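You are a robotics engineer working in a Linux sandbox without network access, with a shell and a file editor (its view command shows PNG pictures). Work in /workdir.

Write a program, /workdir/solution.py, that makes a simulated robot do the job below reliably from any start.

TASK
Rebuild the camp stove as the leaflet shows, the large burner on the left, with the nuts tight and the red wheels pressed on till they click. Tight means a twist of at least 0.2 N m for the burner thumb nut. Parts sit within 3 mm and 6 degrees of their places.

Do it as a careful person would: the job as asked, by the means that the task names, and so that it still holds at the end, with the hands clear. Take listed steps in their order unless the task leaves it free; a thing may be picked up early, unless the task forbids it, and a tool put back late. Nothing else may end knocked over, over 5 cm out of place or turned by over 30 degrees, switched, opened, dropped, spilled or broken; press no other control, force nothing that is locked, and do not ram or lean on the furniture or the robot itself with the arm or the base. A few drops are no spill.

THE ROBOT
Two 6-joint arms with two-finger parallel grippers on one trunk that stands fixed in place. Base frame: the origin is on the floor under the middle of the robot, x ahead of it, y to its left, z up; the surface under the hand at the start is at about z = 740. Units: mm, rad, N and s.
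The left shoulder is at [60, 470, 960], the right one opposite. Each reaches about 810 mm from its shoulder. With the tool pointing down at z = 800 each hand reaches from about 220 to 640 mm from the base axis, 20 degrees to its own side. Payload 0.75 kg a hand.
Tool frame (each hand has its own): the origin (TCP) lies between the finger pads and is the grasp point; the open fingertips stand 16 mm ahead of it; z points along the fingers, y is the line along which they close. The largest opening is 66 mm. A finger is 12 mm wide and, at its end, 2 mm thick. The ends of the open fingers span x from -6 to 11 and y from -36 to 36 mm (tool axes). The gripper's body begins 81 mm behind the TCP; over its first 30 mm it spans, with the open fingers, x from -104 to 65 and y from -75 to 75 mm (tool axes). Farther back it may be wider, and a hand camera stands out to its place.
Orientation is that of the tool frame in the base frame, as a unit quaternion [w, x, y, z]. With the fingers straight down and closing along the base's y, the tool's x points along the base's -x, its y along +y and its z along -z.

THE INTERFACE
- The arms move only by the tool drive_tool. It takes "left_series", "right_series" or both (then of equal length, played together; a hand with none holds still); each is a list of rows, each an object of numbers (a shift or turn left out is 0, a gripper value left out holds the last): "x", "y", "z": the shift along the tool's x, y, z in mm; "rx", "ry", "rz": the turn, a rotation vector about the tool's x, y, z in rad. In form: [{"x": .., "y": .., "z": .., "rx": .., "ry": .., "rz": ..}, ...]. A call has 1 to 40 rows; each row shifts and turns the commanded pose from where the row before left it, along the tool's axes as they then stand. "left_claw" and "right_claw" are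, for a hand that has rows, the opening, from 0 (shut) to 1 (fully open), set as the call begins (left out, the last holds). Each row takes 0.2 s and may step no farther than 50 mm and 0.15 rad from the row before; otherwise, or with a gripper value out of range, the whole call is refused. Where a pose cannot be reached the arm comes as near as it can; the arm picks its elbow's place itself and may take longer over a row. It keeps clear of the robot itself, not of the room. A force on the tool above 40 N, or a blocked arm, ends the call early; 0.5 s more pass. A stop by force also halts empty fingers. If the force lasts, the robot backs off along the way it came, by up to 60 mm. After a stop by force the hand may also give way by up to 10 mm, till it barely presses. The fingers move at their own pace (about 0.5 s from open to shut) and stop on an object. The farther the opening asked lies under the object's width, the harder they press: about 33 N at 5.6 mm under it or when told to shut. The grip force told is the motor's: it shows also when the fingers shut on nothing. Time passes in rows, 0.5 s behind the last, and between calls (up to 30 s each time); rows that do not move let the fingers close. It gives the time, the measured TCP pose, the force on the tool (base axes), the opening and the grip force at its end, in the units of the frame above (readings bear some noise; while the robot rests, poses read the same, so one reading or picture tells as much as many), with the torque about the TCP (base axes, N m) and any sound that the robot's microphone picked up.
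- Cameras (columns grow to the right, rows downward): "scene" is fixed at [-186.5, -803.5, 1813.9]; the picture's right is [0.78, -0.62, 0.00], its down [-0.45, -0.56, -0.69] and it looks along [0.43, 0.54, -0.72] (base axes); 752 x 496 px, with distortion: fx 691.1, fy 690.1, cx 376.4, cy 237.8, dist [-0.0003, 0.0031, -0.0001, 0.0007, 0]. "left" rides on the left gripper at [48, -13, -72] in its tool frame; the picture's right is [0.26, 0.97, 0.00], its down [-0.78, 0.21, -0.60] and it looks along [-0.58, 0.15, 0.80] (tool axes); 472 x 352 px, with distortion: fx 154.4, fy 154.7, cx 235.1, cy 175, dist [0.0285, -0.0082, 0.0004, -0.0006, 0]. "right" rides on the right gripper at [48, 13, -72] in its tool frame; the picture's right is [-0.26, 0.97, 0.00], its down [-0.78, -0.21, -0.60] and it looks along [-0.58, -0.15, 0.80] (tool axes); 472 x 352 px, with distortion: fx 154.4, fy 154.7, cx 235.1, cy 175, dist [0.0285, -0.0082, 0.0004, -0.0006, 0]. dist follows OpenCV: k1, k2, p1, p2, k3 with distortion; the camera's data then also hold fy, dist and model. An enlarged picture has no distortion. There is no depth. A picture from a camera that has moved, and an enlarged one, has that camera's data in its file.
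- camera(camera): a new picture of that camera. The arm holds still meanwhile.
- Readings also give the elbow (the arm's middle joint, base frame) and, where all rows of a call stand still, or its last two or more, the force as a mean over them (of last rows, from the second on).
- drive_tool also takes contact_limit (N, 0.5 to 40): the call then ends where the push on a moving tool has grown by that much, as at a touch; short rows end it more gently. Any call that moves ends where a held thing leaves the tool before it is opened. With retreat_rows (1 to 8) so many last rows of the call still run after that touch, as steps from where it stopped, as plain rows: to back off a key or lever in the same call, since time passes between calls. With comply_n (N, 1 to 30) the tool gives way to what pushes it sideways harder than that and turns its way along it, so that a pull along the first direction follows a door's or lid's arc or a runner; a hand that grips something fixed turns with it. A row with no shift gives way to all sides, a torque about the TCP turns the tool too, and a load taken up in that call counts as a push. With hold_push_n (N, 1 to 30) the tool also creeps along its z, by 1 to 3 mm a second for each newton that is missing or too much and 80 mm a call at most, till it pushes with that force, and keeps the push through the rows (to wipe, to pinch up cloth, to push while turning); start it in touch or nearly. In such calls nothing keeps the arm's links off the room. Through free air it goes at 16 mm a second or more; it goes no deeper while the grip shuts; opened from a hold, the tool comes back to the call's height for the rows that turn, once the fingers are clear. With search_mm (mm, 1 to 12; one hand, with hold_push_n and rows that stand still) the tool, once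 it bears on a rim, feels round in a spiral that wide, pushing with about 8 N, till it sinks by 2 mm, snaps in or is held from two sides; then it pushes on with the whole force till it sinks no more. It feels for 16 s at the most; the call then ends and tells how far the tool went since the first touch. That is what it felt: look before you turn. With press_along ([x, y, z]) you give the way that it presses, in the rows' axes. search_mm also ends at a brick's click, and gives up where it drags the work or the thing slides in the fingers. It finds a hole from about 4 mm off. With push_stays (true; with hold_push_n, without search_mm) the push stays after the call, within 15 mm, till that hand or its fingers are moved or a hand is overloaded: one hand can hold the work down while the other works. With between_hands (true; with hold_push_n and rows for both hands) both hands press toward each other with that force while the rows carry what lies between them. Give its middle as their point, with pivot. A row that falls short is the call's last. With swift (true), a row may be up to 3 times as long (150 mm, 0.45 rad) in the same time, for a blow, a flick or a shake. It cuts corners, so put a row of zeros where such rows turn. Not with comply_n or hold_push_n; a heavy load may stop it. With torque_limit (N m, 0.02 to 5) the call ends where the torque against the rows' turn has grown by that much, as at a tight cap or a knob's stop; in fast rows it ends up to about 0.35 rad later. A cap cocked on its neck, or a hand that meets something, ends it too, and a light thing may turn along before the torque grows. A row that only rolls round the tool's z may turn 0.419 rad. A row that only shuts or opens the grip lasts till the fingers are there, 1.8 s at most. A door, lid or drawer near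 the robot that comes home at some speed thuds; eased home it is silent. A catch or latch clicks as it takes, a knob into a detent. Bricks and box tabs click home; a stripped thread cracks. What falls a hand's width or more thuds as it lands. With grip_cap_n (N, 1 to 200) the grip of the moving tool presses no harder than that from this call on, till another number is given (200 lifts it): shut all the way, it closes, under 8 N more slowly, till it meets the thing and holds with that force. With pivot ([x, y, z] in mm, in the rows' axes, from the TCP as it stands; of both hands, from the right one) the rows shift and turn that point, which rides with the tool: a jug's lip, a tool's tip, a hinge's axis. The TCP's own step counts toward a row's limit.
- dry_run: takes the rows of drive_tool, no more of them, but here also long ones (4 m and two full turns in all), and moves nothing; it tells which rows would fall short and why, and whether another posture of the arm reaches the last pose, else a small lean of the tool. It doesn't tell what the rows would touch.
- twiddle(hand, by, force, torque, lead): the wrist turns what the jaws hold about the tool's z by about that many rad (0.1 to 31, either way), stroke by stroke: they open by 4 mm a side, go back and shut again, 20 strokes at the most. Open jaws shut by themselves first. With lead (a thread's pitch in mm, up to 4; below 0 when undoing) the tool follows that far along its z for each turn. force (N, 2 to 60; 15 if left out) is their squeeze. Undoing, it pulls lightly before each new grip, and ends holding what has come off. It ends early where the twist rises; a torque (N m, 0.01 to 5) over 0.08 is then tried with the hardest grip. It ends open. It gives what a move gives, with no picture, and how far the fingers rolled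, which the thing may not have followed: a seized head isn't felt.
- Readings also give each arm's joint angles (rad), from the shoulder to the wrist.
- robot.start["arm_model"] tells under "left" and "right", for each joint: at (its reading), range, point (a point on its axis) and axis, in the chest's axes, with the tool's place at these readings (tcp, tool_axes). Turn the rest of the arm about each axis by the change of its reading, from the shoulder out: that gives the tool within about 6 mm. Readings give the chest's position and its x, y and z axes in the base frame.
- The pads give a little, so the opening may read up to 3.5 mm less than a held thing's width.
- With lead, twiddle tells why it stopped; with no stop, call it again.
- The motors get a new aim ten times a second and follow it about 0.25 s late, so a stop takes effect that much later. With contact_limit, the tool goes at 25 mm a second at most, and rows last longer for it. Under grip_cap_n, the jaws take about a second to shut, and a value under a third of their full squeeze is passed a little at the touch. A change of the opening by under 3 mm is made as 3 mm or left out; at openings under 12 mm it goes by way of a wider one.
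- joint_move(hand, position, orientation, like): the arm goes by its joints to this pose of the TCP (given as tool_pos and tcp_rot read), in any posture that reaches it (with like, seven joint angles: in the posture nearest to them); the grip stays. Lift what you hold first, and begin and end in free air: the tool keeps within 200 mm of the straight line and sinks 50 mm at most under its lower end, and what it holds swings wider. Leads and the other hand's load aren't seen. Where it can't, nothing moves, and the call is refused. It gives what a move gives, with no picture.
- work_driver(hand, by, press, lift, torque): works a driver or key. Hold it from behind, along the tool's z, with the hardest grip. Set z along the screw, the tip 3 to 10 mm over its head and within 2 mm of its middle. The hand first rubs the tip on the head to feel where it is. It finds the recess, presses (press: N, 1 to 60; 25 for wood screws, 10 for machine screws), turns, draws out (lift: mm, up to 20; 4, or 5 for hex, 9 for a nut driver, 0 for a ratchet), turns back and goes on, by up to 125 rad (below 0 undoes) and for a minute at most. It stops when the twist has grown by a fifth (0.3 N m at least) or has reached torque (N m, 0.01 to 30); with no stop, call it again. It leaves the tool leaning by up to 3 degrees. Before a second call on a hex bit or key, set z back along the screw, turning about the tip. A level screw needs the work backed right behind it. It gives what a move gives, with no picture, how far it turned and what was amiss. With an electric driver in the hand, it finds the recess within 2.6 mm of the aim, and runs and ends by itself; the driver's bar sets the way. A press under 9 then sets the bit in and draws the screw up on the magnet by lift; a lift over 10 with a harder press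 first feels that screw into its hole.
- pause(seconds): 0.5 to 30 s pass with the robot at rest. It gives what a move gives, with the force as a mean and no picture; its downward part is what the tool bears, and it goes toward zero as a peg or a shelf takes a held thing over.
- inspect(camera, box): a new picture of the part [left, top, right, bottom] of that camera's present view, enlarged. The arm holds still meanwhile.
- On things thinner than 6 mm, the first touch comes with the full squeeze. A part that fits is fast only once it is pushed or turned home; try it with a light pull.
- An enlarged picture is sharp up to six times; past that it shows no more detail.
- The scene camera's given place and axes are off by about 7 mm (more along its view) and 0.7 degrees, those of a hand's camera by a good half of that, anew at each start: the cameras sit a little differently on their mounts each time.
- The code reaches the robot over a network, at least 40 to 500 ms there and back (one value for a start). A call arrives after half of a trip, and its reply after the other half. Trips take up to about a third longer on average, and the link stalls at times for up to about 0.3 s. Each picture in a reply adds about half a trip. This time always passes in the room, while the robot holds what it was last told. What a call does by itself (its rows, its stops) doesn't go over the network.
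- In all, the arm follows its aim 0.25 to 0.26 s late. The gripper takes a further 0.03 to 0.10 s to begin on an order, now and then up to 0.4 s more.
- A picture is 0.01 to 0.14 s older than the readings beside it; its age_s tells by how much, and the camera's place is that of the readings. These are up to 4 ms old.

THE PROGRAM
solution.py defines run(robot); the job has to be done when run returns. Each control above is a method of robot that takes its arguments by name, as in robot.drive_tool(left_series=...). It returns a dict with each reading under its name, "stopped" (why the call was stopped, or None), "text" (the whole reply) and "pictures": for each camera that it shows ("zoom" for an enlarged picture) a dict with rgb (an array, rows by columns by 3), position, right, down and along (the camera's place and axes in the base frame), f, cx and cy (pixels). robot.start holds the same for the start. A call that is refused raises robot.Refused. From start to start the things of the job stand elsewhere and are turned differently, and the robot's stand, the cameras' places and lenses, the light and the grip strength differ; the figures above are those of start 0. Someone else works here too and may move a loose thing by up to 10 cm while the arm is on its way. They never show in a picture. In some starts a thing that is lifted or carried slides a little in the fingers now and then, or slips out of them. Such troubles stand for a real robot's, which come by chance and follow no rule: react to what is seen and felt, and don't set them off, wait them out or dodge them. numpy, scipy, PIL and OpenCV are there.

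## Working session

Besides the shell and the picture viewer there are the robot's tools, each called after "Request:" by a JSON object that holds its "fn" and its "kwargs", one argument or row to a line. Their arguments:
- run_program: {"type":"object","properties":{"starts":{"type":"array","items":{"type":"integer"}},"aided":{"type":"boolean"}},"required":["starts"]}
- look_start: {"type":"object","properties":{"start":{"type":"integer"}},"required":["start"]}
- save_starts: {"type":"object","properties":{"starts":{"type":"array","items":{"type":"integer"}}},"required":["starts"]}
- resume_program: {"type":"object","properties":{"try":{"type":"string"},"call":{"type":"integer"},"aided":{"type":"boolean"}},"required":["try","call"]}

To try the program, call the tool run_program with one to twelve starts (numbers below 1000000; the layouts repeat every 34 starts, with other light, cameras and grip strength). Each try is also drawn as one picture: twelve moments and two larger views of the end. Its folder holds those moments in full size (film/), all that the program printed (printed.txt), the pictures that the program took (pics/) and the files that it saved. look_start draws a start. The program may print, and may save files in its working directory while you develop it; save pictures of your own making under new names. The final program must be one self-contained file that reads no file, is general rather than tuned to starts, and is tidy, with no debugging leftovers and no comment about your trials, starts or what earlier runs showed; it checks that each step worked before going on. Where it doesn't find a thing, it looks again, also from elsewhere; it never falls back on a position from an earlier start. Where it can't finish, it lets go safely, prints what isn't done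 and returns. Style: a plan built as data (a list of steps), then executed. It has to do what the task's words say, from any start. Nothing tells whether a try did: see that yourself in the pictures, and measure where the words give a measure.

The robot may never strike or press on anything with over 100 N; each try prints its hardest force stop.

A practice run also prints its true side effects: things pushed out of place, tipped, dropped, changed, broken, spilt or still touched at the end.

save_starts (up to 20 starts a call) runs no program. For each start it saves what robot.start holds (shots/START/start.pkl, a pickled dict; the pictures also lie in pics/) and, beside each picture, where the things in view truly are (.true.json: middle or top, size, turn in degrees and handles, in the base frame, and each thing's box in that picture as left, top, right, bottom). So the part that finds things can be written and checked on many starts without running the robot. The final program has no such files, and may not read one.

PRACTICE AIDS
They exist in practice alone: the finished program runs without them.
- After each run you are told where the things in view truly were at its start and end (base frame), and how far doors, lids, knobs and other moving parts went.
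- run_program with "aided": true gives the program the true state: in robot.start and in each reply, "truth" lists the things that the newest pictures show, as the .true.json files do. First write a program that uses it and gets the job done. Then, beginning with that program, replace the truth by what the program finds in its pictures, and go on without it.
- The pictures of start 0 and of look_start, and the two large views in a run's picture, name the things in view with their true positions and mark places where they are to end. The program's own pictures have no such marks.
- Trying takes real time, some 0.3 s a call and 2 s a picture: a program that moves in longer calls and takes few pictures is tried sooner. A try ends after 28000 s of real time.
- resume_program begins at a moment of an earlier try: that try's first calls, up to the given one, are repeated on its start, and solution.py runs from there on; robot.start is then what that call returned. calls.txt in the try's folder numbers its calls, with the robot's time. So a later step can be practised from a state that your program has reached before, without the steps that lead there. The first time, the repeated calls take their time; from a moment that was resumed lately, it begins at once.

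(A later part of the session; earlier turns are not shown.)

View /workdir/ends_b.png

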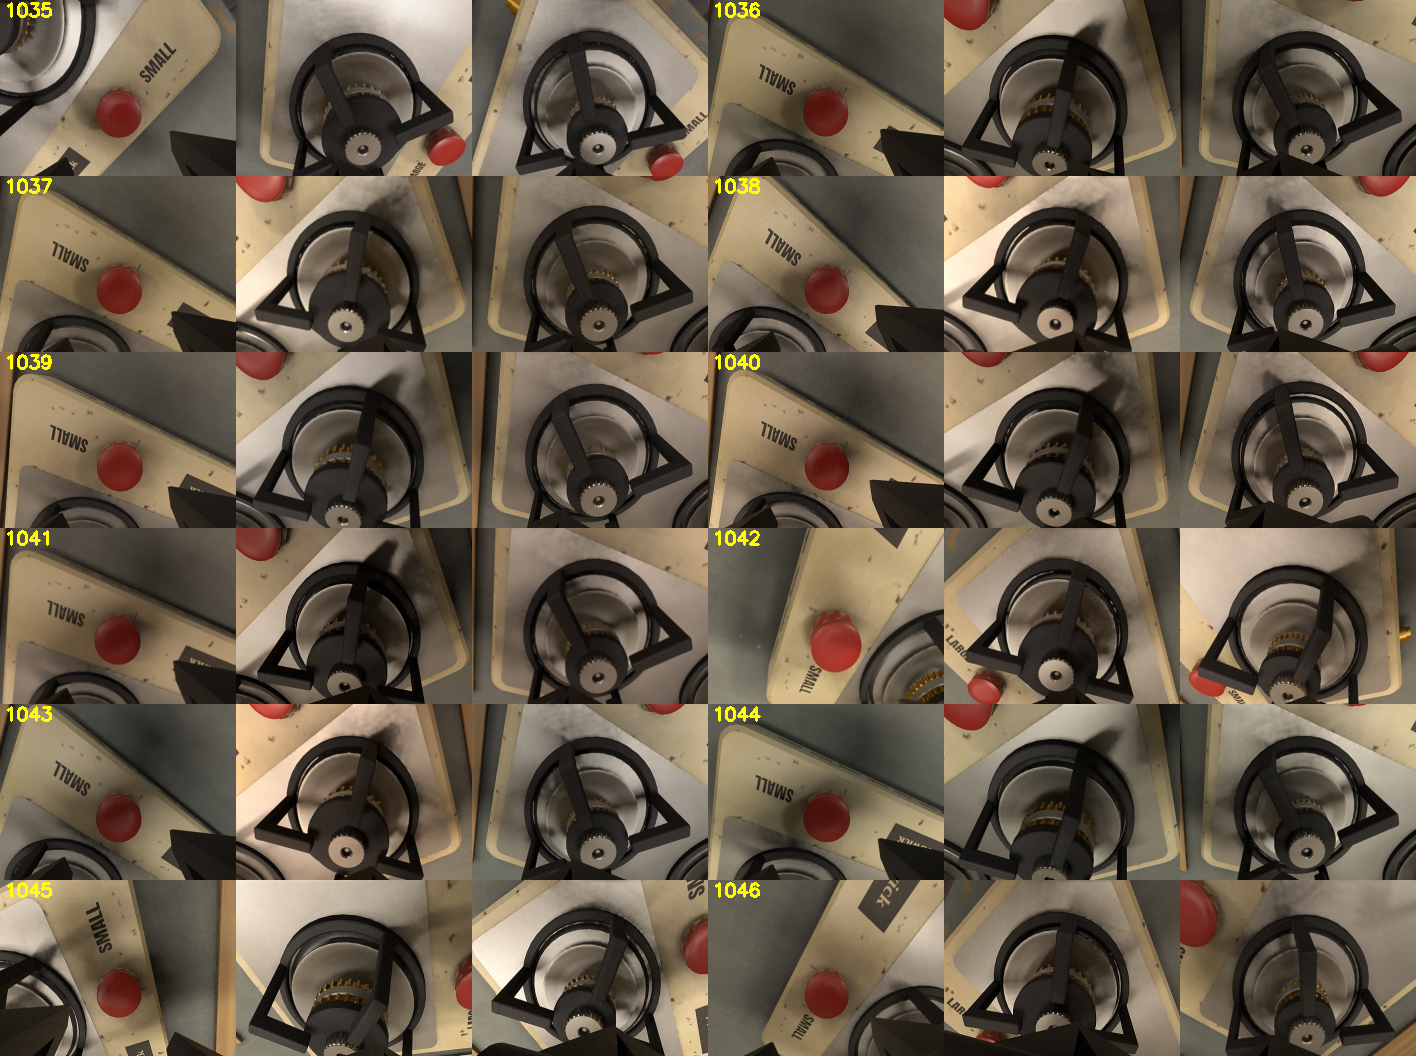

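View /workdir/ends_a.png

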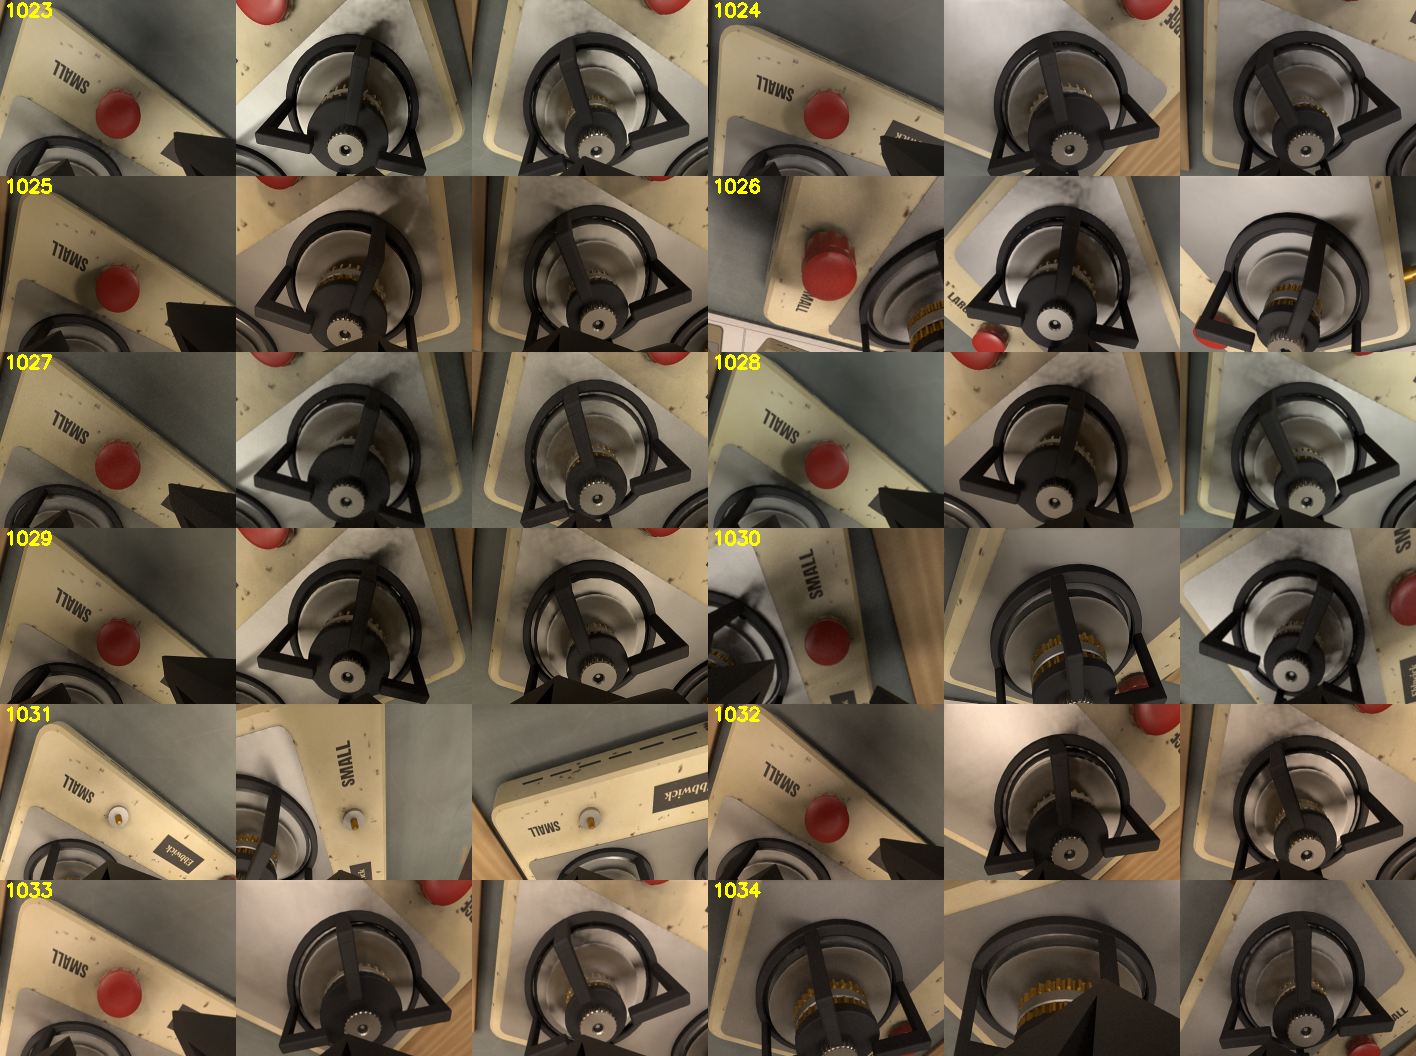

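View /workdir/runs/040_start1040/film.png

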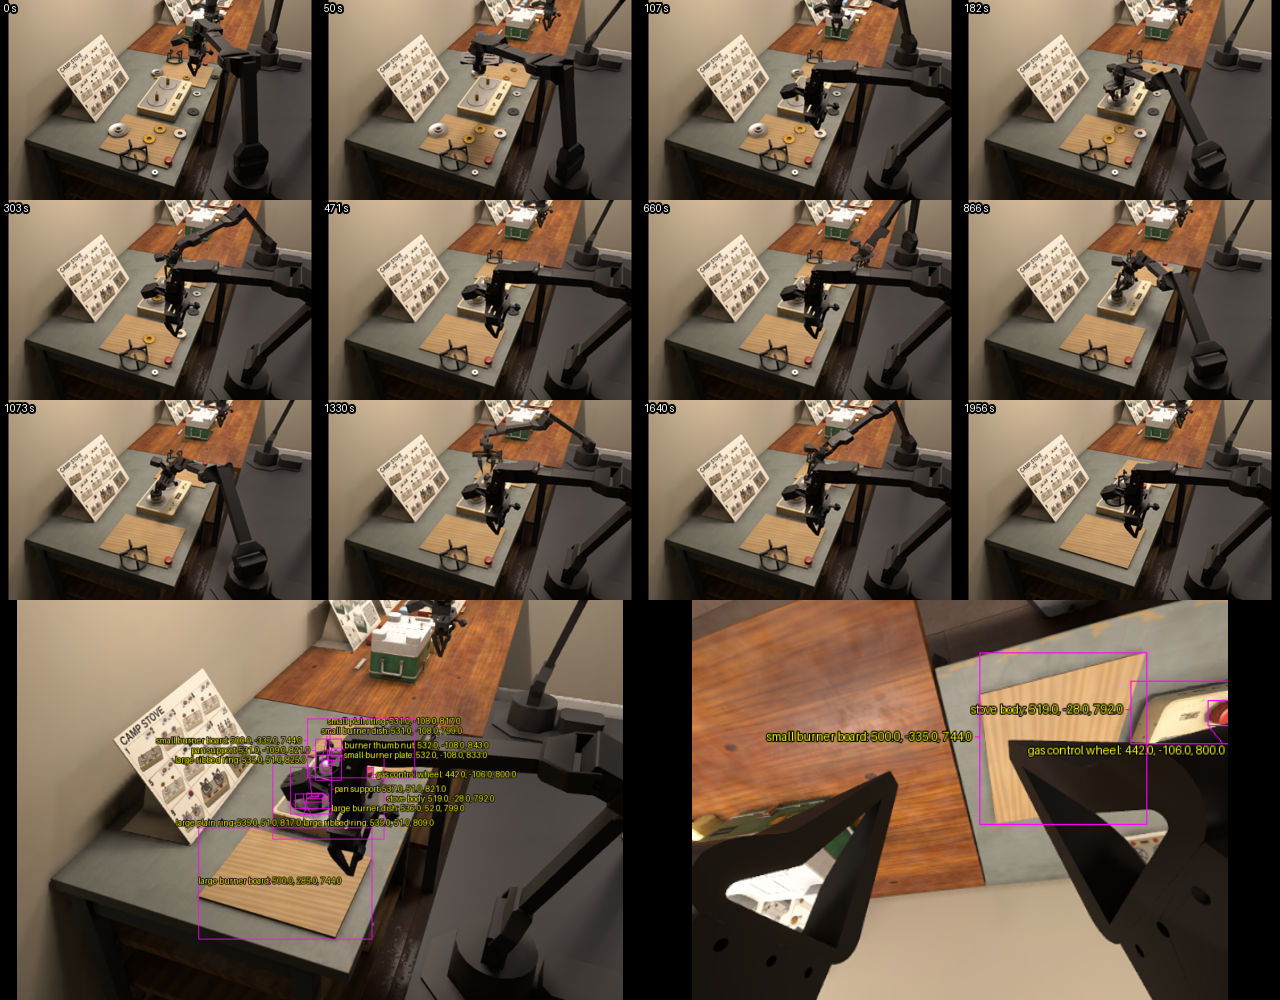

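```bash
cd /workdir && cmp solution.py runs/040_start1046/solution.py && cmp solution.py runs/038_start1023/solution.py && echo "solution.py is the tested file"
```

```text
solution.py is the tested file
```

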